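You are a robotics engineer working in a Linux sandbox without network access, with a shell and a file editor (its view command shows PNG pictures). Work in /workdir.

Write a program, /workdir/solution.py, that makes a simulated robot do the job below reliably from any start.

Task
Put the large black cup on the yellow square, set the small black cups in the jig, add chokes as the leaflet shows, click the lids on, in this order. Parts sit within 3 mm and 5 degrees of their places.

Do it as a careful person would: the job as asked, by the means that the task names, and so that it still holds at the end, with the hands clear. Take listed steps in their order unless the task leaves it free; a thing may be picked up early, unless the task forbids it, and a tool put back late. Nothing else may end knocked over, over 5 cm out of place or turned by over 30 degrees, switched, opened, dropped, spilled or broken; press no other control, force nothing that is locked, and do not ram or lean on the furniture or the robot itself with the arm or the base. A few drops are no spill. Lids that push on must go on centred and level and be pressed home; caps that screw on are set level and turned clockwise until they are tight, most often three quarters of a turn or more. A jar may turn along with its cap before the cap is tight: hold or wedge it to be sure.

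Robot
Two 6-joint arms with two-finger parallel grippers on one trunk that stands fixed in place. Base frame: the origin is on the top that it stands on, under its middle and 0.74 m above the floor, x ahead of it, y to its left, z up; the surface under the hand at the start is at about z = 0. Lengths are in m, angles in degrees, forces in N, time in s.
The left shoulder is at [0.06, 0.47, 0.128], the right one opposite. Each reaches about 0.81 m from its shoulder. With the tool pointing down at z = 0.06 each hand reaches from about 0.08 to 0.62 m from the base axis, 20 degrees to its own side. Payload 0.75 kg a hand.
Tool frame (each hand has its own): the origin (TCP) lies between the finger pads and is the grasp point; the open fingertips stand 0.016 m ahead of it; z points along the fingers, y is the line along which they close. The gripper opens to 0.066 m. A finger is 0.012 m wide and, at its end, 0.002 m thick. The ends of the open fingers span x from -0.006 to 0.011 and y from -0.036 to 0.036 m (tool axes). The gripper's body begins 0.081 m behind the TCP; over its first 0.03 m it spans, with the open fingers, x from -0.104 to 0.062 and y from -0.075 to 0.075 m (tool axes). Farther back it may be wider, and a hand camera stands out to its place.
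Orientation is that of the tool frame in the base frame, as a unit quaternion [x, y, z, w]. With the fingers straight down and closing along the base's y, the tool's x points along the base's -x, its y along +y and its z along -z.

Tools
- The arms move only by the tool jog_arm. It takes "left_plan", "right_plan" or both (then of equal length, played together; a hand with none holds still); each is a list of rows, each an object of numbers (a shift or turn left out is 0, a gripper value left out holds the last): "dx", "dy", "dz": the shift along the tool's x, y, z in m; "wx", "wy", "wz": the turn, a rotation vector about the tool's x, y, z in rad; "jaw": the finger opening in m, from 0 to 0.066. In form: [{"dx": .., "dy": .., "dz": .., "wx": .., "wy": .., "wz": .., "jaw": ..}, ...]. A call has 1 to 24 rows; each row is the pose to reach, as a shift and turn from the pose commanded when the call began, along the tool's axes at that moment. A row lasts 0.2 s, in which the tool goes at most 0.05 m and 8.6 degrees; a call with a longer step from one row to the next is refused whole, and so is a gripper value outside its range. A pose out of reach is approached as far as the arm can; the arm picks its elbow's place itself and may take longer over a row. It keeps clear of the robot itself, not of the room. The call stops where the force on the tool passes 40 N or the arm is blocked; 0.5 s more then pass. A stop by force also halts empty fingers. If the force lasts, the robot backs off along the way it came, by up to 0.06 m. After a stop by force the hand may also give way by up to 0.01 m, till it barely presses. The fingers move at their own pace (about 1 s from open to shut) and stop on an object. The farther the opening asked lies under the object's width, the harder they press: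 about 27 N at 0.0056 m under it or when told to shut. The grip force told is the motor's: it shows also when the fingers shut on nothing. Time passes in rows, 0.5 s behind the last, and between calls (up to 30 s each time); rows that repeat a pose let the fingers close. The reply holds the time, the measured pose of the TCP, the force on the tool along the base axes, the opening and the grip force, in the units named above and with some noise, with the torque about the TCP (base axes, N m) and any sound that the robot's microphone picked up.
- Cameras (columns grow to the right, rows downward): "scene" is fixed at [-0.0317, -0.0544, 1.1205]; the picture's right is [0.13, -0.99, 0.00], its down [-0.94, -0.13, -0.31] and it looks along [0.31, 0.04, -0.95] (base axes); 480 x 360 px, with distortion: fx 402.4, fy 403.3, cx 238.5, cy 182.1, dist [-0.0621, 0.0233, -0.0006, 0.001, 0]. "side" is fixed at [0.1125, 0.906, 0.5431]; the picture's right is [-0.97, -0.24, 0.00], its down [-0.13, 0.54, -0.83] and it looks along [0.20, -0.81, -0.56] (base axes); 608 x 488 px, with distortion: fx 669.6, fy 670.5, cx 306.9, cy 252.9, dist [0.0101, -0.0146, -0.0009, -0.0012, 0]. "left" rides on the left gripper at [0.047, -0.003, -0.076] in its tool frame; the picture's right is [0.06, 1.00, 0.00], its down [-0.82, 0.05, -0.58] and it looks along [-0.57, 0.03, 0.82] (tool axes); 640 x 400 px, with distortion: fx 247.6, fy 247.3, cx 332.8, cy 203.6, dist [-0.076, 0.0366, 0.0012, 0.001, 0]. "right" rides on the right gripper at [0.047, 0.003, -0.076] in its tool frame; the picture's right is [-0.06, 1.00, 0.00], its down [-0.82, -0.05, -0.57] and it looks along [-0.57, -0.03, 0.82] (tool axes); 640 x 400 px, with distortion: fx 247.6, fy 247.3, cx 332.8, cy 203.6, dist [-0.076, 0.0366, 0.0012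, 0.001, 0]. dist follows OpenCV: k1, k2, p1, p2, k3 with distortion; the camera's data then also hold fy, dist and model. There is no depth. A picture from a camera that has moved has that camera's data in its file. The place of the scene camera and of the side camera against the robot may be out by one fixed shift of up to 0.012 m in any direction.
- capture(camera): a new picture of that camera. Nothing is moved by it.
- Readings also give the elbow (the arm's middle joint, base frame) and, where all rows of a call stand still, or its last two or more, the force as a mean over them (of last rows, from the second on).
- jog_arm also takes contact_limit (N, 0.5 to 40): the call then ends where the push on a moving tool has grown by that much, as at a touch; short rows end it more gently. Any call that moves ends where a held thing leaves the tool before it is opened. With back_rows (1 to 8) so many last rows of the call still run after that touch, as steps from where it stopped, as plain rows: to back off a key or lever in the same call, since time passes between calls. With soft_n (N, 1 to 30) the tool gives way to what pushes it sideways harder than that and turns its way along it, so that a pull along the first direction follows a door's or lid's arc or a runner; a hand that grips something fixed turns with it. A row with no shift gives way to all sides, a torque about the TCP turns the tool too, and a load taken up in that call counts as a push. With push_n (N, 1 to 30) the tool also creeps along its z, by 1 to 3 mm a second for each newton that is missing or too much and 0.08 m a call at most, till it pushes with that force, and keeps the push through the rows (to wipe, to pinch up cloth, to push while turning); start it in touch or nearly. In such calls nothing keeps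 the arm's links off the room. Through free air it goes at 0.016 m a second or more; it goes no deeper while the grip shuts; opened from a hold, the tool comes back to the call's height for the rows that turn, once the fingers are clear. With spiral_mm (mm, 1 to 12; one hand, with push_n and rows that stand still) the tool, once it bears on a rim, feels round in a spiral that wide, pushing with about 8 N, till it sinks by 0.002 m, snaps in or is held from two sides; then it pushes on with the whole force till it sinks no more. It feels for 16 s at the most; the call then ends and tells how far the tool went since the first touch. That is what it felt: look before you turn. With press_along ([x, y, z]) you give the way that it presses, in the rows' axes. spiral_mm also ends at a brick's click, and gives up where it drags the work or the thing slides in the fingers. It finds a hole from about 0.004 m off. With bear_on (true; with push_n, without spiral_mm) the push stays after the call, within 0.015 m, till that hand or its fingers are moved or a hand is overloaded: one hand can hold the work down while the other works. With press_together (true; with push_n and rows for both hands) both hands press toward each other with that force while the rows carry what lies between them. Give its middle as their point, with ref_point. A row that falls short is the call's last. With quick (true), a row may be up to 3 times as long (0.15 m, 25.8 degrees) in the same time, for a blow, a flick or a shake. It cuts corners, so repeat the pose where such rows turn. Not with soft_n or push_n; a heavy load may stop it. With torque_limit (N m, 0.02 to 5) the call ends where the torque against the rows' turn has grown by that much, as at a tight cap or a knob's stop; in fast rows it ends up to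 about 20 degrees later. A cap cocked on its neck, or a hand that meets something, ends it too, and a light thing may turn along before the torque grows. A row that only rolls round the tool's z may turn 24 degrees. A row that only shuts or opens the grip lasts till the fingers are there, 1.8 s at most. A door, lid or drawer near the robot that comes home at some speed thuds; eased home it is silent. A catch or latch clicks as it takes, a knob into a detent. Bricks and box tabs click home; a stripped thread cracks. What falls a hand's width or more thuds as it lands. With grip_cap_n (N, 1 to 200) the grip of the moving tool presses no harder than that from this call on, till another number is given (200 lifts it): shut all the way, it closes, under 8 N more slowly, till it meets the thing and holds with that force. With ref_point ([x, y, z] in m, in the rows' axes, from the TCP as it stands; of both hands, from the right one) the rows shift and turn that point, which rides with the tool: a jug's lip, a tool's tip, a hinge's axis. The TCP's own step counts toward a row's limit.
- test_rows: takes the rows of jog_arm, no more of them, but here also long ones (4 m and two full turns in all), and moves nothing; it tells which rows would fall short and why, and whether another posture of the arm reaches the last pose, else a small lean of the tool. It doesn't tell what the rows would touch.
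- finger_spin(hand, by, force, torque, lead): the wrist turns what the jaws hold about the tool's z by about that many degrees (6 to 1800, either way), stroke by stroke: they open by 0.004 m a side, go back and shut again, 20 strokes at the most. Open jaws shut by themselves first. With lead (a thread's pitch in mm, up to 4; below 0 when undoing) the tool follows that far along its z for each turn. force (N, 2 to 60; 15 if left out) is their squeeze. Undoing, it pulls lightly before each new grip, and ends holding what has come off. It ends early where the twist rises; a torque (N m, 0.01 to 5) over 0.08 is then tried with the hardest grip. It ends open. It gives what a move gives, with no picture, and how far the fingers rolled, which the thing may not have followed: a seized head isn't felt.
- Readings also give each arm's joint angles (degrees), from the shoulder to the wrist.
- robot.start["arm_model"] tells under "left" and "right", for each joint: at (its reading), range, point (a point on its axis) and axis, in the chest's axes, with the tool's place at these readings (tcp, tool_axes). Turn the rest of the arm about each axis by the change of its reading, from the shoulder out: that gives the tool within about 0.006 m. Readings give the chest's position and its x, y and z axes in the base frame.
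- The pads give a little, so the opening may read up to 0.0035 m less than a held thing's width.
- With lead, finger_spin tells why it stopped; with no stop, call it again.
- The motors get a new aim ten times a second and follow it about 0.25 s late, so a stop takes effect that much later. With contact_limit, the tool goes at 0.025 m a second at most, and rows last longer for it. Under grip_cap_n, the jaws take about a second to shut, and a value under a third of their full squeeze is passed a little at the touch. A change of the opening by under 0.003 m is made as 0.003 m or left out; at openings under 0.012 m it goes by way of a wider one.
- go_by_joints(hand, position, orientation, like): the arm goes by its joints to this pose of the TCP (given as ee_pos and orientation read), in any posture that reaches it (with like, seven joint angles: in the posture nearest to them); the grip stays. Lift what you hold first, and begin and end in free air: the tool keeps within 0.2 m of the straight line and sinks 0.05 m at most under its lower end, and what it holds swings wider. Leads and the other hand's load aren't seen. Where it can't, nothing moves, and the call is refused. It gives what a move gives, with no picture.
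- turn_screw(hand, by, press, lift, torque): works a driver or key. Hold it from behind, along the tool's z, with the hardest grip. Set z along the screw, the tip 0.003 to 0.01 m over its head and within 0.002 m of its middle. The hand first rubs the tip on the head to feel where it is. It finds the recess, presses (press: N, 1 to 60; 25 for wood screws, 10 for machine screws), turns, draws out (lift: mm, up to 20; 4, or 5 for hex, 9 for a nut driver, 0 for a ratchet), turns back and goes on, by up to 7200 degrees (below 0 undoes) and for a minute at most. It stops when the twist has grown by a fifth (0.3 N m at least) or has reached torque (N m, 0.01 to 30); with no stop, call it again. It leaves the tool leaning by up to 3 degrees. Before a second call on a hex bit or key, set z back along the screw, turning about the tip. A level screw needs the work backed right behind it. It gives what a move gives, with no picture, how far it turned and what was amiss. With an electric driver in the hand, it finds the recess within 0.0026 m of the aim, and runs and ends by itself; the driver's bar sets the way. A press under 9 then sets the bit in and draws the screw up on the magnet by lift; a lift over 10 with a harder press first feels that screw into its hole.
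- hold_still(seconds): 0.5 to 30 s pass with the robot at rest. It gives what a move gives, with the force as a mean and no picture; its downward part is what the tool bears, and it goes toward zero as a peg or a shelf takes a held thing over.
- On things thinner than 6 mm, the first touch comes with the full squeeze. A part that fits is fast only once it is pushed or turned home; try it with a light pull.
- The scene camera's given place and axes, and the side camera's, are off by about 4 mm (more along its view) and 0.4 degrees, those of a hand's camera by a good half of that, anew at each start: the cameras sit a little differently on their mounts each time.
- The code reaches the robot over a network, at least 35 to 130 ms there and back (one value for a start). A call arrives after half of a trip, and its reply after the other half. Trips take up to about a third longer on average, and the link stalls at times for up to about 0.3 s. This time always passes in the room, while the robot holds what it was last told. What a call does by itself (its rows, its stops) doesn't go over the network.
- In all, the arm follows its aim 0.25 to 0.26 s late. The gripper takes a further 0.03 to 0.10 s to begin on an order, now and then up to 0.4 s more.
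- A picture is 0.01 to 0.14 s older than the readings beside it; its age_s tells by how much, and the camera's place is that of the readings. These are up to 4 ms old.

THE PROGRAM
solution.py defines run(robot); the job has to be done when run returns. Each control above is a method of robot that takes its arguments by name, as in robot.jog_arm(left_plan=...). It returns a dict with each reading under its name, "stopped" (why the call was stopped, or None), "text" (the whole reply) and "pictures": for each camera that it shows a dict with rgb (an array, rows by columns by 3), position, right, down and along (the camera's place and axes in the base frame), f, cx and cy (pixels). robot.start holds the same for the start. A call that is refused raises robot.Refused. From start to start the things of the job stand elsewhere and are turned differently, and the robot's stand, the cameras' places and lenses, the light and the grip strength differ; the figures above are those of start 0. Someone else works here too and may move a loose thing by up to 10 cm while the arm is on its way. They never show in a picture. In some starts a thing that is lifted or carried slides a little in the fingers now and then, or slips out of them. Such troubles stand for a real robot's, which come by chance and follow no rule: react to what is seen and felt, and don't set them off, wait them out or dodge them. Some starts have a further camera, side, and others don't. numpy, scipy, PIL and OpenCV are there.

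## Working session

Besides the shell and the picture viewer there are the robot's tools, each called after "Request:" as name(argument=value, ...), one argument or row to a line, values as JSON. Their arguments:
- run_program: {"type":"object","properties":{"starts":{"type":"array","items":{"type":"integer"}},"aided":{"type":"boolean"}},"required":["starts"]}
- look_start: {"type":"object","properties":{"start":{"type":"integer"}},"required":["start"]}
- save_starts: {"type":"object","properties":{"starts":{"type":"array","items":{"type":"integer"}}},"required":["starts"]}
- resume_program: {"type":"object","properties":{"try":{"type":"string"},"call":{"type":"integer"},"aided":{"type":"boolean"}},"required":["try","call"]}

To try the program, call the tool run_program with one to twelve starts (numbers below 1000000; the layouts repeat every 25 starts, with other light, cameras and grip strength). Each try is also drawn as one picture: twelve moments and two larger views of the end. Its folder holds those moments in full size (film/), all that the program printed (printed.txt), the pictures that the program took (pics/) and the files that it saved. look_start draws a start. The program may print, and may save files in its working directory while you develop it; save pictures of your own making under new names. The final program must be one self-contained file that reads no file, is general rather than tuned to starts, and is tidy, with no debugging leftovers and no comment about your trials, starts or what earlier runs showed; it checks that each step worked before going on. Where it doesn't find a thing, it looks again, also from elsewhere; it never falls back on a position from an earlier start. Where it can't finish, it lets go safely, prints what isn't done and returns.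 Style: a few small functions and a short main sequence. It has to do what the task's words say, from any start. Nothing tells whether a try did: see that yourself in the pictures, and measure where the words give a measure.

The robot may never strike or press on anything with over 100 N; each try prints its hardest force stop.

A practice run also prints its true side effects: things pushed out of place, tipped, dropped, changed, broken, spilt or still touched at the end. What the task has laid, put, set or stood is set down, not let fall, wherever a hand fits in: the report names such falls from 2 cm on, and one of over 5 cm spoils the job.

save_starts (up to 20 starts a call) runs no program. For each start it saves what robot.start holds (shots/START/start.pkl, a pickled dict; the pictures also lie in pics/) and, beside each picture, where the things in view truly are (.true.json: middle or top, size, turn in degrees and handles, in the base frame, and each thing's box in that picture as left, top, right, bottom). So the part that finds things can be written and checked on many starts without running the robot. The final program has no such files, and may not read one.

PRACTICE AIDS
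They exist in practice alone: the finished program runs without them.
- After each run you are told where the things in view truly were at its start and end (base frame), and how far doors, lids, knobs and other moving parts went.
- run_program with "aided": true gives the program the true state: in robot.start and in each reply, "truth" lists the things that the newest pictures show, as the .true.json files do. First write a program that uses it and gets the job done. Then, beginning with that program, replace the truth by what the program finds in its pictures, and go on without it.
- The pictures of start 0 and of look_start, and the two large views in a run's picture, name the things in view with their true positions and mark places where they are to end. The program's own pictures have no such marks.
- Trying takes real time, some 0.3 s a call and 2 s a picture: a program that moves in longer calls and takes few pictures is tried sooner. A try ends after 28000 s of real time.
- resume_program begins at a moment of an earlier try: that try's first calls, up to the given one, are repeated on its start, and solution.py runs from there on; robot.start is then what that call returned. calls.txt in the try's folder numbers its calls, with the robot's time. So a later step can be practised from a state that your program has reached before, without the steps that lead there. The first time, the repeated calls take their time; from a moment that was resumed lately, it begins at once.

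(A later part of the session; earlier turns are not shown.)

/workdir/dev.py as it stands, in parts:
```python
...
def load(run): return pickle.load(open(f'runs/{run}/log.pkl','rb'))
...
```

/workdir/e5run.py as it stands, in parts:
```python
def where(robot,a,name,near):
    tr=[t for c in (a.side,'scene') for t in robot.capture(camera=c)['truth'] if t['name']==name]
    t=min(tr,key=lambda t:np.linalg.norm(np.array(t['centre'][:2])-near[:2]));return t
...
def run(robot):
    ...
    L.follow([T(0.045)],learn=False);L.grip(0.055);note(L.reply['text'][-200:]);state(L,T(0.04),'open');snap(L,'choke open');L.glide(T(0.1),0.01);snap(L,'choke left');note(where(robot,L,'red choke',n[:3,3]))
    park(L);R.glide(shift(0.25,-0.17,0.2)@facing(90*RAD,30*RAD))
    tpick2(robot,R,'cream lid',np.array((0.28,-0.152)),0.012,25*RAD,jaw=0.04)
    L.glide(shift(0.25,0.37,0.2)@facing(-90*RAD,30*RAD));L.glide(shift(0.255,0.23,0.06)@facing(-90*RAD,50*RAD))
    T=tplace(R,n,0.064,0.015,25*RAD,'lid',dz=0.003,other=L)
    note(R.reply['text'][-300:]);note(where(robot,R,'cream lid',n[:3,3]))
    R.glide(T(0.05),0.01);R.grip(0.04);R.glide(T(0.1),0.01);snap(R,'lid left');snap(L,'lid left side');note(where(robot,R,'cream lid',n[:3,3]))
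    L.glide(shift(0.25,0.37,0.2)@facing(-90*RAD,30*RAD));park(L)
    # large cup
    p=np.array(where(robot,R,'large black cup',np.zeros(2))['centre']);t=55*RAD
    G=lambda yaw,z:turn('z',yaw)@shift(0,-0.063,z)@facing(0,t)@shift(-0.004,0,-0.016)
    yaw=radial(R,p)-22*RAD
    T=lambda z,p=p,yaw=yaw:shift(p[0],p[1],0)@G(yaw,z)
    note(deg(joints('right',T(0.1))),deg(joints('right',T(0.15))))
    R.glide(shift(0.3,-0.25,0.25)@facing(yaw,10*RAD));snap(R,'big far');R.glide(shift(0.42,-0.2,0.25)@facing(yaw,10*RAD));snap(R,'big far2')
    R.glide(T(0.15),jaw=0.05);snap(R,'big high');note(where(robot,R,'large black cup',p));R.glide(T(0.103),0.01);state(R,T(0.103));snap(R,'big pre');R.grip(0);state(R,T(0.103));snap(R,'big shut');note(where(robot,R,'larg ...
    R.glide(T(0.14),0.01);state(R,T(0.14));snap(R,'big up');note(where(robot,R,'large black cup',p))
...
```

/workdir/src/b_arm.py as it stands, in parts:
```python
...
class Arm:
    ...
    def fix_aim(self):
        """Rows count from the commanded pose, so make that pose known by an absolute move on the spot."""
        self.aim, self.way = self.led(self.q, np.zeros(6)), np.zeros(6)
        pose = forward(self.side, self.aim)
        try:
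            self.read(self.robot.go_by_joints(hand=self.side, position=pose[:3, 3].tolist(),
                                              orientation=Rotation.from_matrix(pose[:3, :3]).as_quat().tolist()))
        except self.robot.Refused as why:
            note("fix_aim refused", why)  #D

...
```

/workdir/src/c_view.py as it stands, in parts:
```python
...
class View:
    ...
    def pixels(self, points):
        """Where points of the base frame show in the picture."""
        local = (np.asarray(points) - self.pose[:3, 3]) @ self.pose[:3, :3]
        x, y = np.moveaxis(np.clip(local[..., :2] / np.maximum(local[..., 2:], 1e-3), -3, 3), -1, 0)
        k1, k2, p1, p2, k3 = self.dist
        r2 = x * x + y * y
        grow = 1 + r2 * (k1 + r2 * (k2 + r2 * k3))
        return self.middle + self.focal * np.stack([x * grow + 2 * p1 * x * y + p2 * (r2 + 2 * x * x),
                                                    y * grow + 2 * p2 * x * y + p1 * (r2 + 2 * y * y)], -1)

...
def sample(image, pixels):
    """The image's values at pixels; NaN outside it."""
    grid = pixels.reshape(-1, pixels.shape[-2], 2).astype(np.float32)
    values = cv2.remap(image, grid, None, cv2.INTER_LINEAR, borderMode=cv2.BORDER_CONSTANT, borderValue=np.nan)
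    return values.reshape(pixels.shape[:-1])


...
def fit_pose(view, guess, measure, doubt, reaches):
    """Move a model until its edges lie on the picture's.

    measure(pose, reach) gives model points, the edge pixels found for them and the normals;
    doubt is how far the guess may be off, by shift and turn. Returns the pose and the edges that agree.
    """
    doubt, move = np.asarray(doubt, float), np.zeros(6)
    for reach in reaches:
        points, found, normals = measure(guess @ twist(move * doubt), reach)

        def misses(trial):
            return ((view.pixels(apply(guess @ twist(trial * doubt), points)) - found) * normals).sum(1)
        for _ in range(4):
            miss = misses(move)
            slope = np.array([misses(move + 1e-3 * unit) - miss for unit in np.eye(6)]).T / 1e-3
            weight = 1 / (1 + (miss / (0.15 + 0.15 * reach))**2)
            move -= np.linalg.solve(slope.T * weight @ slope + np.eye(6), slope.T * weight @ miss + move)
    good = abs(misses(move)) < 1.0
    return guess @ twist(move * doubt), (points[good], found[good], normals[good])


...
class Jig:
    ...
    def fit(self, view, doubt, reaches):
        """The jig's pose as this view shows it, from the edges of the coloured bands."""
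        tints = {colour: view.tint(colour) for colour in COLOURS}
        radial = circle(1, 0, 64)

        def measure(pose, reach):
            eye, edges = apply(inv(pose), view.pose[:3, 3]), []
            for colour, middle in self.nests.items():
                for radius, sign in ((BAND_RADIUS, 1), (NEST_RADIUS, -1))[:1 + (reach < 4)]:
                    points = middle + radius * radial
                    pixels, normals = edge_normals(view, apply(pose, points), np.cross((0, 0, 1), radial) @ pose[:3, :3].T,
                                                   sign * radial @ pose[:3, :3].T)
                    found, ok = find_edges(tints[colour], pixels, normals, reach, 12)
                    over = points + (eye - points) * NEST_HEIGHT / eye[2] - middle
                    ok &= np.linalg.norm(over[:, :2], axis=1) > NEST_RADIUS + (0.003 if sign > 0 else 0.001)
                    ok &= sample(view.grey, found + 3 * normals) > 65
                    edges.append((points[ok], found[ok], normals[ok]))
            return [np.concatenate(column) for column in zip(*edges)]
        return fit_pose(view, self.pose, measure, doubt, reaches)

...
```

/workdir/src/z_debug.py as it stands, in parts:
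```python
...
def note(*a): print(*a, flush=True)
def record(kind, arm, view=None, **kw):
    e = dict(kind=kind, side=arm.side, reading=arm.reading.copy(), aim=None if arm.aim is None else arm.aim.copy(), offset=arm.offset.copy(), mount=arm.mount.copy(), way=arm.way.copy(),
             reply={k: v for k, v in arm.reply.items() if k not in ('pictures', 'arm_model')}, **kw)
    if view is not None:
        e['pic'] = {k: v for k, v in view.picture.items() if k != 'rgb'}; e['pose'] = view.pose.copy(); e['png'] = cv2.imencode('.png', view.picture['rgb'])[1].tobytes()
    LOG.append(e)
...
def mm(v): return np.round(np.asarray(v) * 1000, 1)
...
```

View /workdir/v/a.png

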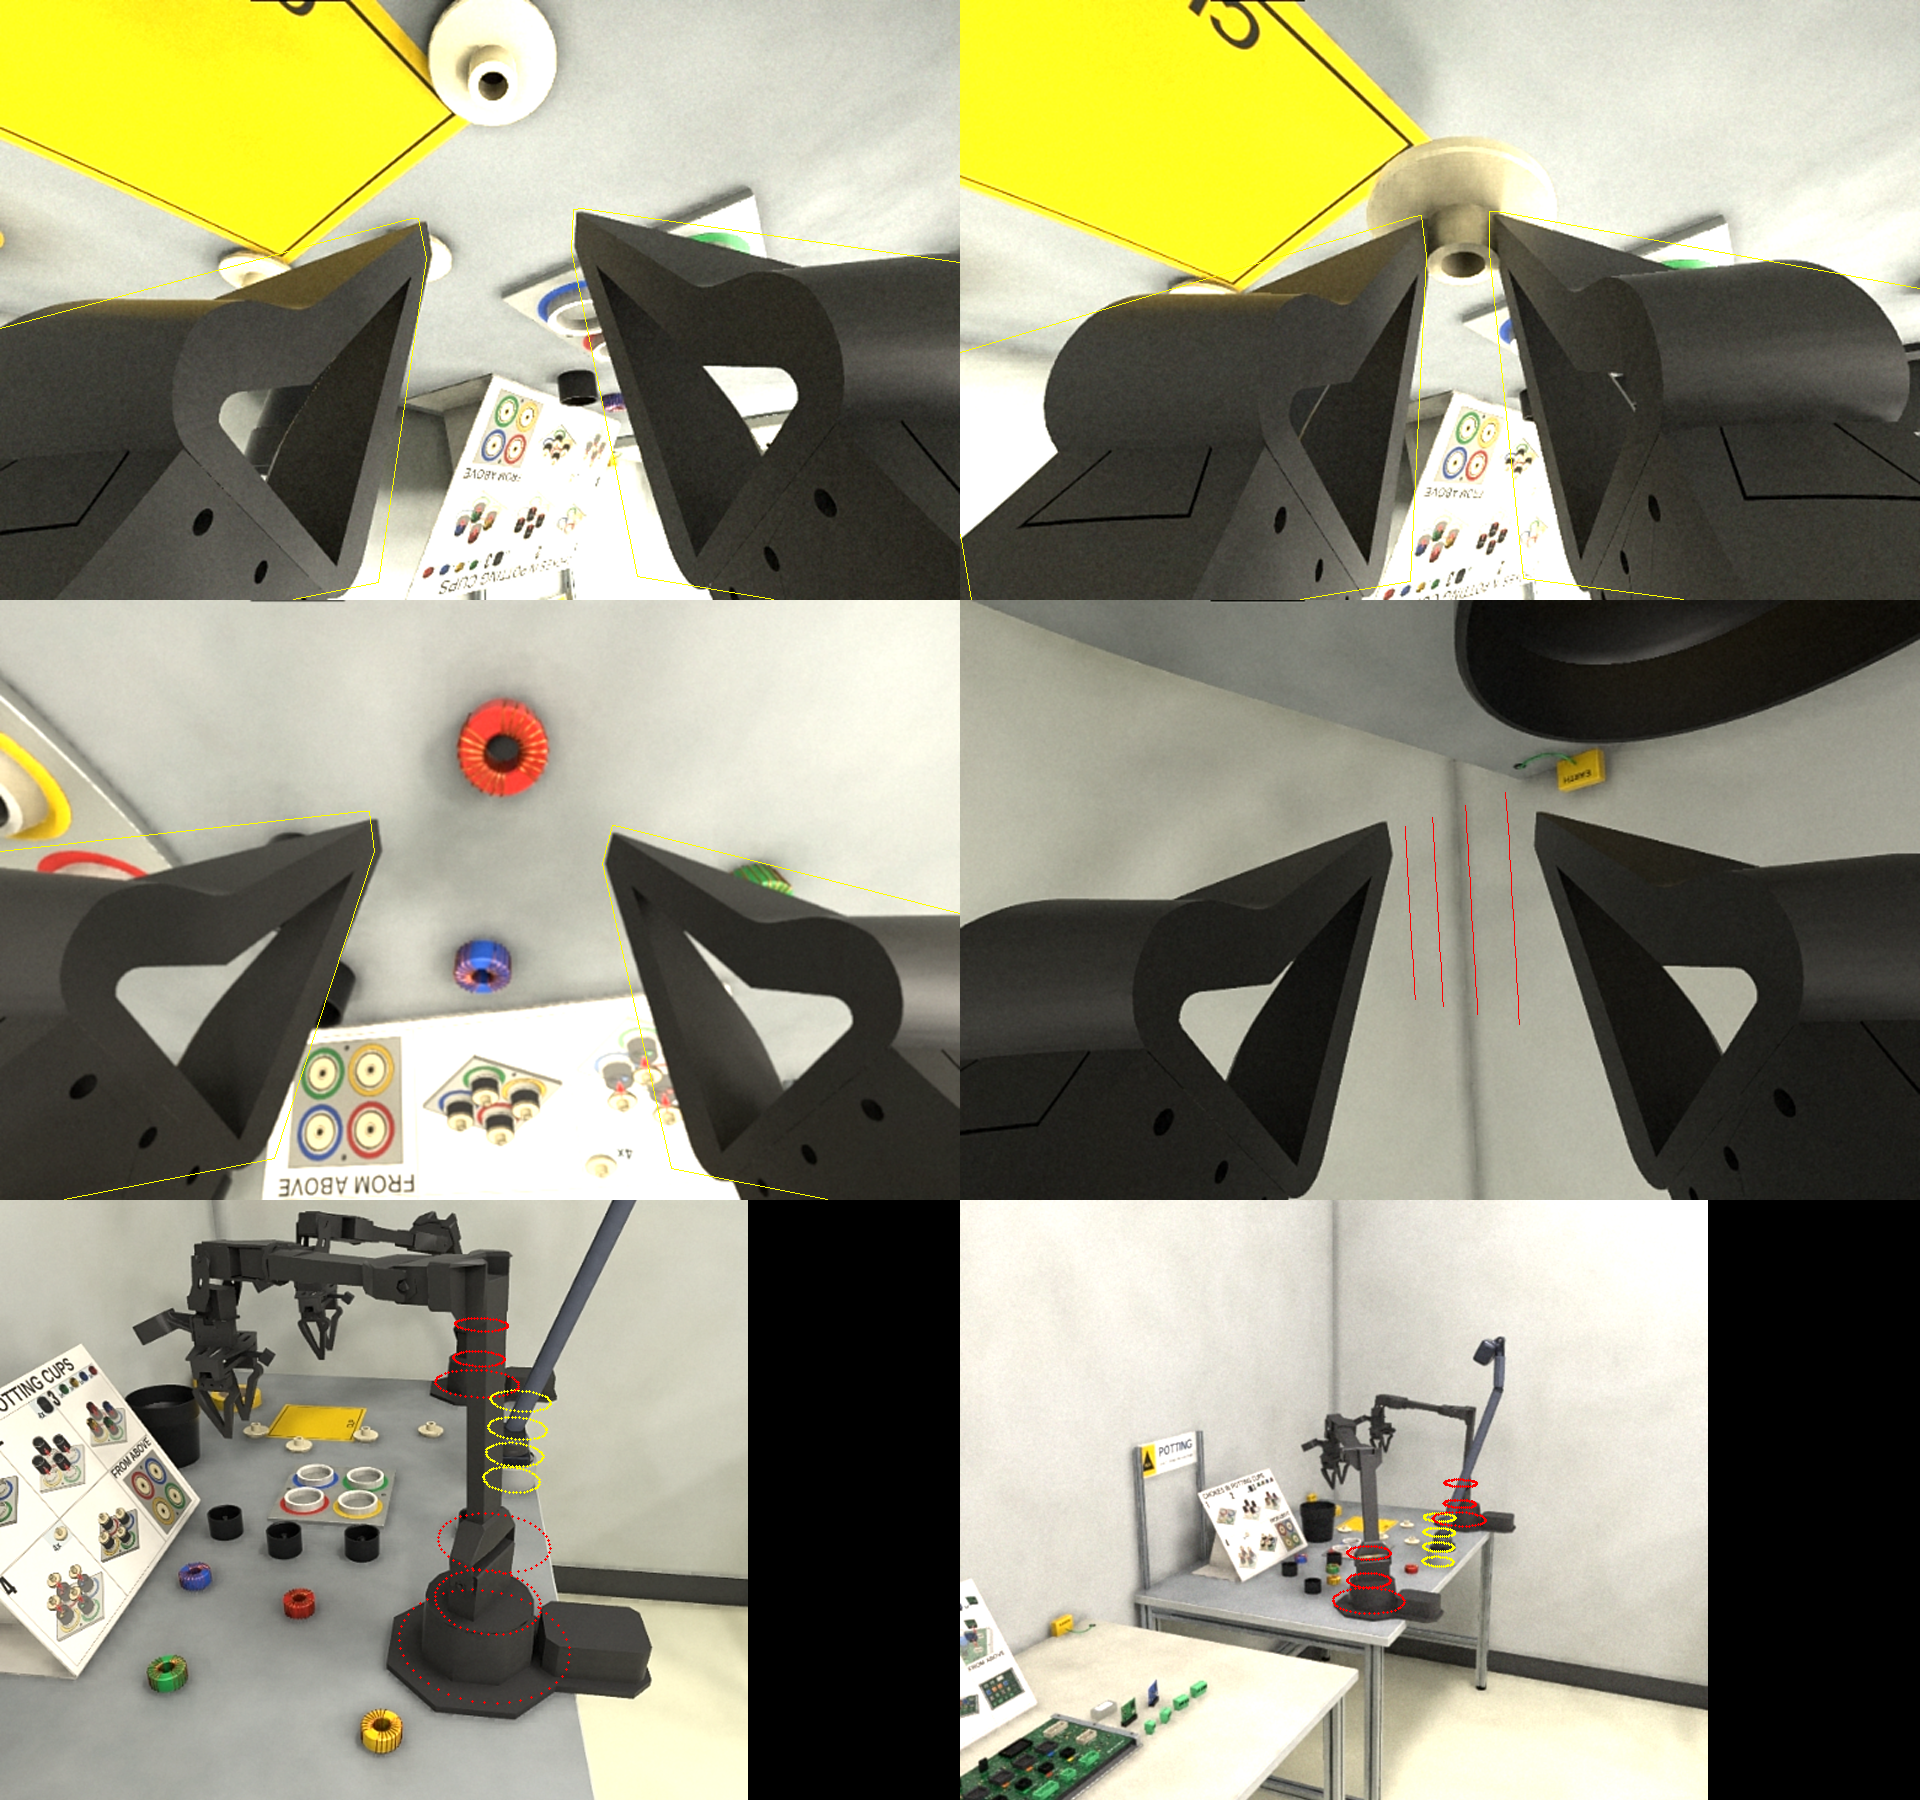

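```bash
cd /workdir; cp -r src src0; cat > src/a_geom.py <<'E'
"""Pot four chokes: the large cup goes on its square, then cups, chokes and lids go into the jig.

The arms are soft and read a few degrees wrong, so each is first calibrated on the jig, and every
grasp and every insertion is measured with the camera of the hand that does it.
"""
from dataclasses import dataclass
from itertools import product

import cv2
import numpy as np
from scipy.ndimage import map_coordinates
from scipy.optimize import least_squares
from scipy.spatial.transform import Rotation

RAD = np.pi / 180


class Trouble(Exception):
    """A step did not work; the caller may look again and retry."""


# ---------------------------------------------------------------- geometry

SHOULDER = {"left": np.array([0.06, 0.47, 0.128]), "right": np.array([0.06, -0.47, 0.128])}
UPPER_ARM, FOREARM, HAND = 0.30585, 0.3, 0.1998
TIPS = np.array([0.004, 0.0, 0.016])        # middle of the fingertips in the tool frame


def frame(rot=np.eye(3), at=(0, 0, 0)):
    pose = np.eye(4)
    pose[:3, :3], pose[:3, 3] = rot, at
    return pose


def shift(x=0.0, y=0.0, z=0.0):
    return frame(at=(x, y, z))


def turn(axis, angle):
    pose, (i, j) = np.eye(4), {"x": (1, 2), "y": (2, 0), "z": (0, 1)}[axis]
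    pose[i, i] = pose[j, j] = np.cos(angle)
    pose[j, i], pose[i, j] = np.sin(angle), -np.sin(angle)
    return pose


def inv(pose):
    return frame(pose[:3, :3].T, -pose[:3, :3].T @ pose[:3, 3])


def apply(pose, points):
    return np.asarray(points) @ pose[:3, :3].T + pose[:3, 3]


def twist(six):
    """The pose of a shift and a rotation vector."""
    return frame(cv2.Rodrigues(np.array(six[3:], float))[0], six[:3])


def untwist(pose):
    return np.r_[pose[:3, 3], Rotation.from_matrix(pose[:3, :3]).as_rotvec()]


def apart(one, other):
    """Level distance between two poses."""
    return np.linalg.norm(one[:2, 3] - other[:2, 3])


def circle(radius, z, count=48):
    angle = np.arange(count) * 2 * np.pi / count
    return np.c_[radius * np.cos(angle), radius * np.sin(angle), np.full(count, z)]


def grid(xs, ys, zs=(0.0,)):
    return np.stack(np.meshgrid(xs, ys, zs), -1).reshape(-1, 3)


def links(side, q):
    """Frames at the elbow, the wrist and the tool for six joint angles."""
    elbow = frame(at=SHOULDER[side]) @ turn("z", q[0]) @ turn("y", q[1]) @ shift(z=UPPER_ARM) @ turn("y", q[2])
    wrist = elbow @ shift(z=FOREARM) @ turn("z", q[3]) @ turn("y", q[4])
    return elbow, wrist, wrist @ turn("z", q[5]) @ shift(z=HAND)


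def forward(side, q):
    return links(side, q)[2]


def joints(side, pose, least_bend=0.0):
    """Joint angles for a tool pose, elbow up; where it is out of reach, the nearest to it."""
    wrist = pose[:3, 3] - HAND * pose[:3, 2] - SHOULDER[side]
    far = np.linalg.norm(wrist)
    bend = np.arccos(np.clip((far**2 - UPPER_ARM**2 - FOREARM**2) / (2 * UPPER_ARM * FOREARM), -1, np.cos(least_bend)))
    lean = np.arccos(wrist[2] / far) - np.arctan2(FOREARM * np.sin(bend), UPPER_ARM + FOREARM * np.cos(bend))
    waist = np.arctan2(wrist[1], wrist[0])
    m = (turn("z", waist) @ turn("y", lean + bend))[:3, :3].T @ pose[:3, :3]
    return np.array([waist, lean, bend, np.arctan2(m[1, 2], m[0, 2]), np.arccos(np.clip(m[2, 2], -1, 1)),
                     np.arctan2(m[2, 1], -m[2, 0])])


def facing(yaw, tilt=0.0):
    """Fingers down, camera looking toward yaw, the tips tilted that way about the closing axis."""
    return turn("z", yaw) @ turn("y", np.pi - tilt)


def bearing(side, pose):
    return np.arctan2(pose[1, 3] - SHOULDER[side][1], pose[0, 3] - SHOULDER[side][0])
E
cat > src/b_view.py <<'E'


# ---------------------------------------------------------------- pictures

TABLE = grid(np.arange(-0.04, 0.74, 0.005), np.arange(-0.74, 0.74, 0.005))
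HUES = {"red": 5, "yellow": 43, "green": 110, "blue": 245}


def camera_pose(picture):
    axes = np.array([picture["right"], picture["down"], picture["along"]]).T
    return frame(Rotation.from_matrix(axes).as_matrix(), picture["position"])


def sample(image, pixels):
    """The image's values at pixels; NaN outside it."""
    return map_coordinates(image, [pixels[..., 1], pixels[..., 0]], order=1, cval=np.nan)


def ramp(values, low, high):
    return np.clip((values - low) / (high - low), 0, 1)


class View:
    """A picture with its lens and its pose, scaled so that the table is a neutral grey of 1."""

    def __init__(self, picture, pose, hidden=()):
        self.picture = picture  #D
        self.pose, self.rgb = pose, picture["rgb"].astype(np.float32)
        self.focal = np.array([picture["f"], picture.get("fy", picture["f"])])
        self.middle = np.array([picture["cx"], picture["cy"]])
        self.dist = np.array(picture.get("dist", np.zeros(5)), float)
        for outline in hidden:
            cv2.fillConvexPoly(self.rgb, cv2.convexHull(self.pixels(outline).astype(np.int32)), (np.nan,) * 3)
        self.rgb /= self.table_colour()
        self.grey, self.chroma = self.rgb.mean(2), np.ptp(self.rgb, axis=2)

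    def table_colour(self):
        colours = self.colours(TABLE[::37])
        colours = colours[np.isfinite(colours[:, 0])] if np.isfinite(colours).sum() > 30 else self.rgb[:100].reshape(-1, 3)
        grey = colours.mean(1)
        plain = (np.ptp(colours, axis=1) < 0.35 * grey) & (grey > 0.6 * np.median(grey))
        return np.median(colours[plain] if plain.any() else colours, 0) + 1

    def pixels(self, points):
        """Where points of the base frame show in the picture."""
        local = (np.asarray(points) - self.pose[:3, 3]) @ self.pose[:3, :3]
        x, y = np.moveaxis(np.clip(local[..., :2] / np.maximum(local[..., 2:], 1e-3), -3, 3), -1, 0)
        k1, k2, p1, p2, k3 = self.dist
        r2 = x * x + y * y
        grow = 1 + r2 * (k1 + r2 * (k2 + r2 * k3))
        return self.middle + self.focal * np.stack([x * grow + 2 * p1 * x * y + p2 * (r2 + 2 * x * x),
                                                    y * grow + 2 * p2 * x * y + p1 * (r2 + 2 * y * y)], -1)

    def colours(self, points):
        pixels = self.pixels(points)
        return np.stack([sample(self.rgb[..., k], pixels) for k in range(3)], -1)

    def colour_name(self, points):
        """The nearest of the four colours to the mean colour at these points."""
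        mean = np.nansum(self.colours(points), 0).astype(np.float32)
        hue = cv2.cvtColor(mean[None, None], cv2.COLOR_RGB2HSV)[0, 0, 0]
        return min(HUES, key=lambda name: abs((hue - HUES[name] + 180) % 360 - 180))

    def tint(self, colour):
        r, g, b = np.moveaxis(self.rgb, 2, 0)
        if colour == "yellow":
            return np.minimum(r, g) - b
        main, one, other = {"red": (r, g, b), "green": (g, r, b), "blue": (b, r, g)}[colour]
        return main - np.maximum(one, other)

    def paint(self, kind):
        """From 0 to 1, how much each pixel looks black, white, cream, vivid or yellow."""
        vivid = self.chroma / (self.grey + 0.15)
        if kind == "black":
            return ramp(self.grey, 0.55, 0.25) * ramp(self.chroma, 0.3, 0.15)
        if kind == "white":
            return ramp(self.grey, 1.15, 1.45) * ramp(vivid, 0.5, 0.3)
        if kind == "cream":
            return ramp(self.tint("yellow") / (self.grey + 0.15), 0.05, 0.13) * ramp(vivid, 0.65, 0.45) * ramp(self.grey, 0.5, 0.8)
        if kind == "vivid":
            return ramp(vivid, 0.3, 0.55)
        return ramp(self.tint("yellow") / (self.grey + 0.15), 0.3, 0.6)

    def match(self, image, inside, outside, places):
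        """At each place, how much more of the image there is on a pattern's inside points than on its outside ones."""
        def mean(values):
            seen = np.isfinite(values)
            return np.where(seen.mean(1) > 0.55, np.nansum(values, 1) / np.maximum(seen.sum(1), 1), np.nan)
        score = mean(sample(image, self.pixels(places[:, None] + inside)))
        likely = score > 0.3
        score[likely] -= mean(sample(image, self.pixels(places[likely, None, None] + outside)).min(2))
        return np.nan_to_num(score)

    def best_match(self, image, inside, outside, places, yaws):
        """The best score of a pattern over places and turns, and its pose there."""
        scores = np.array([self.match(image, apply(turn("z", yaw), inside), apply(turn("z", yaw), outside)[:, None], places)
                           for yaw in yaws])
        yaw, place = np.unravel_index(scores.argmax(), scores.shape)
        return scores.max(), frame(at=places[place]) @ turn("z", yaws[yaw])

    def edges(self, image, pose, points, along, outward, reach, least):
        """Near each point of a model's edge, where the image falls most toward the outward side.

        Gives the points at which it falls by at least so much, the pixels found for them and the edge's normals.
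        """
        pixels = self.pixels(apply(pose, points))
        tangent = self.pixels(apply(pose, points + 1e-4 * along)) - pixels
        normals = tangent[:, ::-1] * (1, -1) / (np.linalg.norm(tangent, axis=1, keepdims=True) + 1e-12)
        normals *= np.sign(((self.pixels(apply(pose, points + 1e-4 * outward)) - pixels) * normals).sum(1))[:, None]
        steps = np.arange(-reach - 2, reach + 2.01, 0.5)
        profile = sample(image, pixels[:, None] + steps[:, None] * normals[:, None])
        fall = np.nan_to_num(profile[:, :-4] - profile[:, 4:])
        best = np.argmax(fall[:, 1:-1], 1) + 1
        before, peak, after = (fall[np.arange(len(fall)), best + k] for k in (-1, 0, 1))
        off = steps[best + 2] + np.clip(0.25 * (before - after) / np.minimum(before - 2 * peak + after, -1e-6), -0.5, 0.5)
        ok = (peak > least) & (peak >= before) & (peak >= after)
        return points[ok], (pixels + off[:, None] * normals)[ok], normals[ok]

    def fit(self, guess, measure, doubt, reaches, slack=1.0):
        """Move a model until its edges lie on the picture's.

        measure(pose, reach) gives a list of edges; doubt is how far the guess may be off, by shift and turn.
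        Gives the pose and the edges that agree with it within slack pixels.
        """
        doubt, move = np.asarray(doubt, float), np.zeros(6)
        for reach in reaches:
            points, found, normals = map(np.concatenate, zip(*measure(guess @ twist(move * doubt), reach)))

            def misses(trial):
                return ((self.pixels(apply(guess @ twist(trial * doubt), points)) - found) * normals).sum(1) / slack
            for _ in range(4):
                miss = misses(move)
                slope = np.array([misses(move + 1e-3 * unit) - miss for unit in np.eye(6)]).T / 1e-3
                weight = 1 / (1 + (miss / (0.15 + 0.15 * reach))**2)
                move -= np.linalg.solve(slope.T * weight @ slope + np.eye(6), slope.T * weight @ miss + move)
        good = abs(misses(move)) < 1
        return guess @ twist(move * doubt), (points[good], found[good], normals[good])
E
cat > src/c_things.py <<'E'


# ---------------------------------------------------------------- the things of the job

@dataclass(frozen=True)
class Shape:
    """A kind of round part, with its origin in the middle of its foot."""
    name: str
    radius: float
    height: float
    face: float         # height of the face that shows from above
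    paint: str
    rings: tuple        # round edges: radius, height, facing up (1) or down (-1) or seen all round (0), outward sign
    tips: float         # height of the fingertips in a grip
    span: float         # opening in a grip
    wide: float         # opening on the way down
    aside: float = 0.0  # distance of the grip from the axis

    def spots(self, view, places, least=0.55):
        """Poses at which such a part seems to stand, the clearest first."""
        around = self.radius * 1.1 + 0.006
        outside = np.stack([circle(around, 0, 16), circle(around, self.face, 16)], 1)
        scores = view.match(view.paint(self.paint), circle(0.68 * self.radius, self.face, 12), outside, places)
        found = []
        while len(scores) and scores.max() > least:
            found.append((scores.max(), frame(at=places[scores.argmax()])))
            scores[np.linalg.norm(places - found[-1][1][:3, 3], axis=1) < 1.6 * self.radius] = 0
        return found

    def fit(self, view, guess, doubt, reaches=(8, 5, 3, 2)):
        """The part's pose in this view, and the share of its outline that agrees with it."""
        image, least = (-np.sqrt(view.grey + 0.02), 0.05) if self.paint == "black" else (view.chroma, 0.06)
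        radial, shown = circle(1, 0, 64), []

        def measure(pose, reach):
            eye, edges, shown[:] = apply(inv(pose), view.pose[:3, 3]), [], []
            for radius, z, cap, sign in self.rings:
                points = circle(radius, z, 64)
                keep = cap * (eye[2] - z) * ((eye - points) * radial).sum(1) <= 0
                shown.append(np.isfinite(sample(image, view.pixels(apply(pose, points[keep])))).sum())
                edges.append(view.edges(image, pose, points[keep], np.cross((0, 0, 1), radial[keep]), sign * radial[keep],
                                        reach, least))
            return edges
        pose, edges = view.fit(guess, measure, doubt, reaches, 1.5 if self.paint == "vivid" else 1.0)
        self.__dict__["edges"] = edges  #D
        return pose, len(edges[0]) / max(sum(shown), 24)


LARGE_CUP = Shape("large cup", 0.065, 0.125, 0.125, "black", ((0.065, 0.125, 1, 1), (0.05, 0, -1, 1)),
                  0.105, 0.003, 0.03, 0.0635)
CUP = Shape("small cup", 0.026, 0.036, 0.036, "black", ((0.026, 0.036, 0, 1), (0.026, 0, -1, 1)), 0.021, 0.0503, 0.066)
CHOKE = Shape("choke", 0.0215, 0.022, 0.021, "vivid", ((0.0208, 0.0205, 1, 1), (0.0208, 0.0015, -1, 1)), 0.016, 0.042, 0.066)
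LID = Shape("lid", 0.026, 0.023, 0.009, "cream", ((0.026, 0.009, 1, 1), (0.026, 0.006, -1, 1), (0.0057, 0.023, 0, -1)),
            0.0125, 0.0175, 0.045)


@dataclass(eq=False)
class Part:
    shape: Shape
    pose: np.ndarray
    colour: str = ""

    def __str__(self):
        return f"{self.colour} {self.shape.name}".strip()


PLATE_TOP, PLATE_HALF, NEST_PITCH = 0.006, 0.1, 0.09
BAND_RADIUS, NEST_RADIUS, NEST_HEIGHT, NEST_FLOOR = 0.041, 0.0326, 0.0113, 0.002


class Jig:
    """The jig's pose, with its origin on the plate, and its nests by colour."""

    def __init__(self, pose, nests):
        self.pose, self.nests = pose, nests

    @classmethod
    def find(cls, view):
        """The jig, where the view shows four bands of four colours; else None."""
        middles = grid((-NEST_PITCH / 2, NEST_PITCH / 2), (-NEST_PITCH / 2, NEST_PITCH / 2))
        band = circle(BAND_RADIUS - 0.004, 0, 12)
        image = cv2.dilate(view.paint("vivid"), np.ones((3, 3)))
        score, pose = view.best_match(image, np.vstack(middles[:, None] + band), np.vstack(middles[:, None] + 0.5 * band),
                                      TABLE[np.linalg.norm(TABLE[:, :2] - (0.3, 0), axis=1) < 0.3] + (0, 0, PLATE_TOP),
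                                      np.arange(-40, 41, 10) * RAD)
        nests = {view.colour_name(apply(pose, middle + band)): middle for middle in middles}
        note("jig", score, mm(pose[:3, 3]), list(nests))  #D
        return cls(pose, nests) if score > 0.5 and len(nests) == 4 else None

    def nest(self, colour, pose=None):
        return (self.pose if pose is None else pose) @ frame(at=self.nests[colour])

    def fit(self, view, doubt, reaches):
        """The jig's pose as this view shows it, from the edges of the coloured bands."""
        tints = {colour: view.tint(colour) for colour in self.nests}
        radial = circle(1, 0, 64)

        def measure(pose, reach):
            eye, edges = apply(inv(pose), view.pose[:3, 3]), []
            for colour, middle in self.nests.items():
                for radius, sign in ((BAND_RADIUS, 1), (NEST_RADIUS, -1))[:1 + (reach < 4)]:
                    over = radius * radial + (eye - middle - radius * radial) * NEST_HEIGHT / eye[2]
                    rays = radial[np.linalg.norm(over[:, :2], axis=1) > NEST_RADIUS + 0.002 + 0.001 * sign]
                    edge = view.edges(tints[colour], pose, middle + radius * rays, np.cross((0, 0, 1), rays), sign * rays,
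                                      reach, 0.1)
                    lit = sample(view.grey, edge[1] + 3 * edge[2]) > 0.55
                    edges.append([column[lit] for column in edge])
            return edges
        return view.fit(self.pose, measure, doubt, reaches)

    def slide(self, view, most):
        """Turn a view's pose so that the bands fall roughly where its picture has them."""
        slides = np.mgrid[-most:most + 1:2, -most:most + 1:2].reshape(2, -1).T
        score = 0
        for colour in self.nests:
            band = view.pixels(apply(self.nest(colour), circle(BAND_RADIUS - 0.003, 0, 24)))
            tint = cv2.GaussianBlur(np.clip(np.nan_to_num(view.tint(colour)), 0, 0.4), (0, 0), most / 30)
            score = score + np.nan_to_num(sample(tint, band + slides[:, None])).sum(1)
        middle = view.pixels(self.pose[:3, 3]) - view.middle
        rays = [np.r_[pixel / view.focal, 1] for pixel in (middle, middle + slides[np.argmax(score)])]
        view.pose = view.pose @ frame(Rotation.align_vectors(rays[:1], rays[1:])[0].as_matrix())


SQUARE_HALF = 0.09


def square_sides(half, count):
    """Points round a square, and the directions along and out of its sides there."""
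    side = np.c_[np.full(count, half), np.linspace(-0.85, 0.85, count) * half, np.zeros(count)]
    turns = [turn("z", k * np.pi / 2) for k in range(4)]
    return [np.vstack([apply(t, row) for t in turns]) for row in (side, np.tile((0, 1, 0), (count, 1)), np.tile((1, 0, 0), (count, 1)))]


def spot_square(view):
    return view.best_match(view.paint("yellow"), square_sides(SQUARE_HALF - 0.015, 5)[0], square_sides(SQUARE_HALF + 0.01, 5)[0],
                           TABLE[::3], np.arange(-40, 41, 10) * RAD)


def fit_square(view, guess, doubt, reaches):
    image = view.tint("yellow")
    return view.fit(guess, lambda pose, reach: [view.edges(image, pose, *square_sides(SQUARE_HALF, 30), reach, 0.35)],
                    doubt, reaches)


LEAFLET_HALF, LEAFLET_DEPTH, LEAFLET_HEIGHT = 0.21, 0.193, 0.265


def leaflet_face(across, up):
    """Points on the leaflet, from the middle of its lower edge; it leans back along x."""
    return grid(up, across)[:, [0, 1, 0]] * (LEAFLET_DEPTH, LEAFLET_HALF, LEAFLET_HEIGHT)


def spot_leaflet(view):
    ends = grid((0.0, 0.02), (-LEAFLET_HALF - 0.02, LEAFLET_HALF + 0.02))
    return view.best_match(cv2.dilate(view.paint("white"), np.ones((3, 3))),
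                           leaflet_face(np.linspace(-0.95, 0.95, 9), (0.03, 0.4, 0.75)),
                           np.vstack([grid((-0.012,), np.linspace(-0.19, 0.19, 9)), ends]),
                           TABLE[TABLE[:, 0] > 0.35][::3], np.arange(-20, 21, 4) * RAD)
E
cat > src/d_arm.py <<'E'


# ---------------------------------------------------------------- arms

STIFFNESS = np.array([43, 265, 227, 10, 37, 10])        # of the joints, in N m per rad
FINGER = np.array([(0.014, -0.001, 0.018), (-0.002, -0.001, 0.018), (0.014, 0.003, 0.018), (-0.02, -0.001, -0.06),
                   (0.019, 0.026, -0.03), (0.019, 0.06, -0.04), (-0.02, 0.06, -0.06)])


def gravity(q):
    """How hard gravity turns each joint, on a scale where 1 is the arm stretched out level."""
    pitch = q[1] + q[2]
    hand = np.sin(pitch + q[4] * np.cos(q[3]))
    outer = 0.8 * np.sin(pitch) + 0.2 * hand
    return np.array([0, 0.55 * np.sin(q[1]) + 0.45 * outer, outer, 0, hand, 0])


class Arm:
    """One arm. It learns its joints' sag and friction, and leads its aim by that much."""

    def __init__(self, robot, side):
        self.robot, self.side = robot, side
        self.offset = np.zeros(6)                       # true joint angle less its reading
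        self.lead = RAD * np.array([[0, 0, 0, 0, 0, 0],                       # constant,
                                    [0, -1.4, -0.7, 0, -0.2, 0],              # times gravity,
                                    [0.28, 0.55, 0.44, 0.2, 0.15, 0.3]]).T    # times direction
        self.doubt = np.tile(np.diag([0.1, 0.4, 0.12])**2 * RAD**2, (6, 1, 1))
        self.way = np.zeros(6)                          # the direction in which each joint last turned
        self.aim = None                                 # commanded joint angles
        self.load = np.zeros(3), 0.0                    # where a held weight hangs in the tool frame, and how much
        self.held, self.grip = None, None               # the part in the fingers, and its pose in the tool frame
        self.heard = ""
        self.read(robot.start)
        self.mount = self.given_mount = inv(self.pose) @ camera_pose(robot.start["pictures"][side])

    def read(self, reply):
        self.reply = reply  #D
        rot = Rotation.from_quat(reply[self.side + "_orientation"]).as_matrix()
        self.reading = joints(self.side, frame(rot, reply[self.side + "_ee_pos"]))
        self.width = reply[self.side + "_width"]
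        self.heard += str(reply.get("heard") or "")

    @property
    def q(self):
        return self.reading + self.offset

    @property
    def pose(self):
        return forward(self.side, self.q)

    def bending(self, q, point, force):
        """How far the joints give under an upward force at a point of the tool frame."""
        heights = [apply(forward(self.side, q + 1e-4 * unit), point)[2] for unit in np.r_[np.zeros((1, 6)), np.eye(6)]]
        return force * (heights[1:] - heights[0]) / 1e-4 / STIFFNESS

    def led(self, q, way):
        """The aim that brings the joints to q when they arrive turning this way."""
        carried = self.bending(q, *self.load) if self.load[1] else 0
        return q - self.offset + (self.lead * np.c_[np.ones(6), gravity(q), way]).sum(1) + carried

    def fix_aim(self):
        """Rows count from the commanded pose, so make that pose known by an absolute move on the spot."""
        self.aim, self.way = self.led(self.q, np.zeros(6)), np.zeros(6)
        pose = forward(self.side, self.aim)
        try:
            self.read(self.robot.go_by_joints(hand=self.side, position=pose[:3, 3].tolist(),
                                              orientation=Rotation.from_matrix(pose[:3, :3]).as_quat().tolist()))
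        except self.robot.Refused as why:
            note("fix_aim refused", why)  #D
            self.aim = self.reading

    def send(self, aims, jaw=None):
        """Play joint aims as rows; a stopped call raises Trouble."""
        for first in range(0, len(aims), 24):
            back = inv(forward(self.side, self.aim))
            rows = [dict(zip(("dx", "dy", "dz", "wx", "wy", "wz"), untwist(back @ forward(self.side, aim)).tolist()),
                         **({} if jaw is None else {"jaw": jaw})) for aim in aims[first:first + 24]]
            reply = self.robot.jog_arm(**{self.side + "_plan": rows})
            self.read(reply)
            self.aim = aims[first:first + 24][-1]
            record("jog", self)  #D
            if reply["stopped"]:
                self.fix_aim()
                raise Trouble(f"the {self.side} arm stopped: {reply['stopped']}")

    def follow(self, path, jaw=None, learn=True):
        """Go through joint angles, one set a row."""
        last, aims = self.q, [self.aim]
        for q in path:
            moving = abs(q - last) > 0.04 * RAD
            self.way = np.where(moving, np.sign(q - last), self.way)
            last = np.where(moving, q, last)
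            aims.append(np.where(moving, self.led(q, self.way), aims[-1]))
        self.send(aims[1:] + aims[-1:], jaw)
        if learn:
            terms = np.c_[np.ones(6), gravity(last), self.way]
            for j in np.flatnonzero(aims[-1] != aims[0]):
                self.doubt[j] += np.diag([0.05, 0, 0.02])**2 * RAD**2
                spread = self.doubt[j] @ terms[j]
                gain = spread / (terms[j] @ spread + (0.12 * RAD)**2)
                self.lead[j] += gain * np.clip(last[j] - self.q[j], -RAD, RAD)
                self.doubt[j] -= np.outer(gain, spread)

    def run(self, path, step=0.03, jaw=None):
        """Follow a finely given path of joint angles, easing in and out, by at most step a row."""
        poses = [forward(self.side, q) for q in path]
        moves = np.array([untwist(inv(one) @ other) for one, other in zip(poses, poses[1:])]).reshape(-1, 2, 3)
        rows = np.r_[0, np.cumsum((np.linalg.norm(moves, axis=2) / (step, 5.5 * RAD)).max(1) + 1e-6)]
        count = int(np.ceil(1.57 * rows[-1]))
        marks = rows[-1] * (0.5 - 0.5 * np.cos(np.pi * np.arange(1, count + 1) / count))
        self.follow(np.array([np.interp(marks, rows, angles) for angles in np.transpose(path)]).T, jaw)

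    def glide(self, goal, step=0.015, jaw=None):
        """Go straight to a tool pose nearby."""
        start = self.pose
        move = untwist(inv(start) @ goal)
        self.run([joints(self.side, start @ twist(move * part), 15 * RAD) for part in np.linspace(0, 1, 12)], step, jaw)

    def lower(self, goal, step=0.004):
        """Sink toward a tool pose and on until something bears the tool; gives how far above the goal that is."""
        for height in np.arange(self.pose[2, 3] - goal[2, 3] - step, -0.02, -step):
            self.follow([joints(self.side, shift(z=height) @ goal)], learn=False)
            if self.pose[2, 3] - goal[2, 3] - height > 0.006:
                break
        return self.pose[2, 3] - goal[2, 3]

    def press(self, q, force):
        """From the joint angles q, bear straight down on what is under the fingertips."""
        give = self.bending(q, TIPS, -force)
        self.way = np.sign(give) * (abs(give) > 0.2 * RAD)
        goal = self.led(q, self.way) + give
        self.send(list(np.linspace(self.aim, goal, 4)[[1, 2, 3, 3]]))

    def ease(self):
        """Stay, but stop pushing."""
        self.way = np.zeros(6)
        self.send(list(np.linspace(self.aim, self.led(self.q, self.way), 5)[1:]))

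    def set_jaw(self, jaw):
        self.send([self.aim] * 3, jaw)

    def look(self):
        reply = self.robot.capture(camera=self.side)
        picture = reply["pictures"][self.side]
        self.reading = joints(self.side, camera_pose(picture) @ inv(self.given_mount))
        fingers = [apply(self.pose, (FINGER + (0, self.width / 2, 0)) * (1, sign, 1)) for sign in (1, -1)]
        view = View(picture, self.pose @ self.mount, fingers)
        record("look", self, view, truth=reply.get("truth"))  #D
        return view


def calibrate(arms, jig, sightings):
    """Fit joint offsets, camera mounts and the jig's pose to the band edges in the hands' pictures."""
    doubt = np.r_[[0.02, 0.02, 0.0005, 5 * RAD],
                  np.tile(np.r_[RAD * np.array([0.7, 0.7, 0.7, 2, 2, 3]), [0.002] * 3, [0.3 * RAD] * 3], 2)]
    rough = jig.pose

    def misses(scaled):
        x = scaled * doubt
        jig.pose = rough @ shift(*x[:3]) @ turn("z", x[3])
        for arm, own in zip(arms, x[4:].reshape(2, 12)):
            arm.offset, arm.mount = own[:6], arm.given_mount @ twist(own[6:])
        out = [scaled]
        for arm, reading, view, (points, found, normals) in sightings:
            view.pose = forward(arm.side, reading + arm.offset) @ arm.mount
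            out.append(0.3 * ((view.pixels(apply(jig.pose, points)) - found) * normals).sum(1))
        return np.concatenate(out)
    left = misses(least_squares(misses, np.zeros(len(doubt)), loss="soft_l1").x)[len(doubt):] / 0.3
    return np.median(abs(left))
E
git init -q . 2>/dev/null; echo ok
```

```text
ok
```

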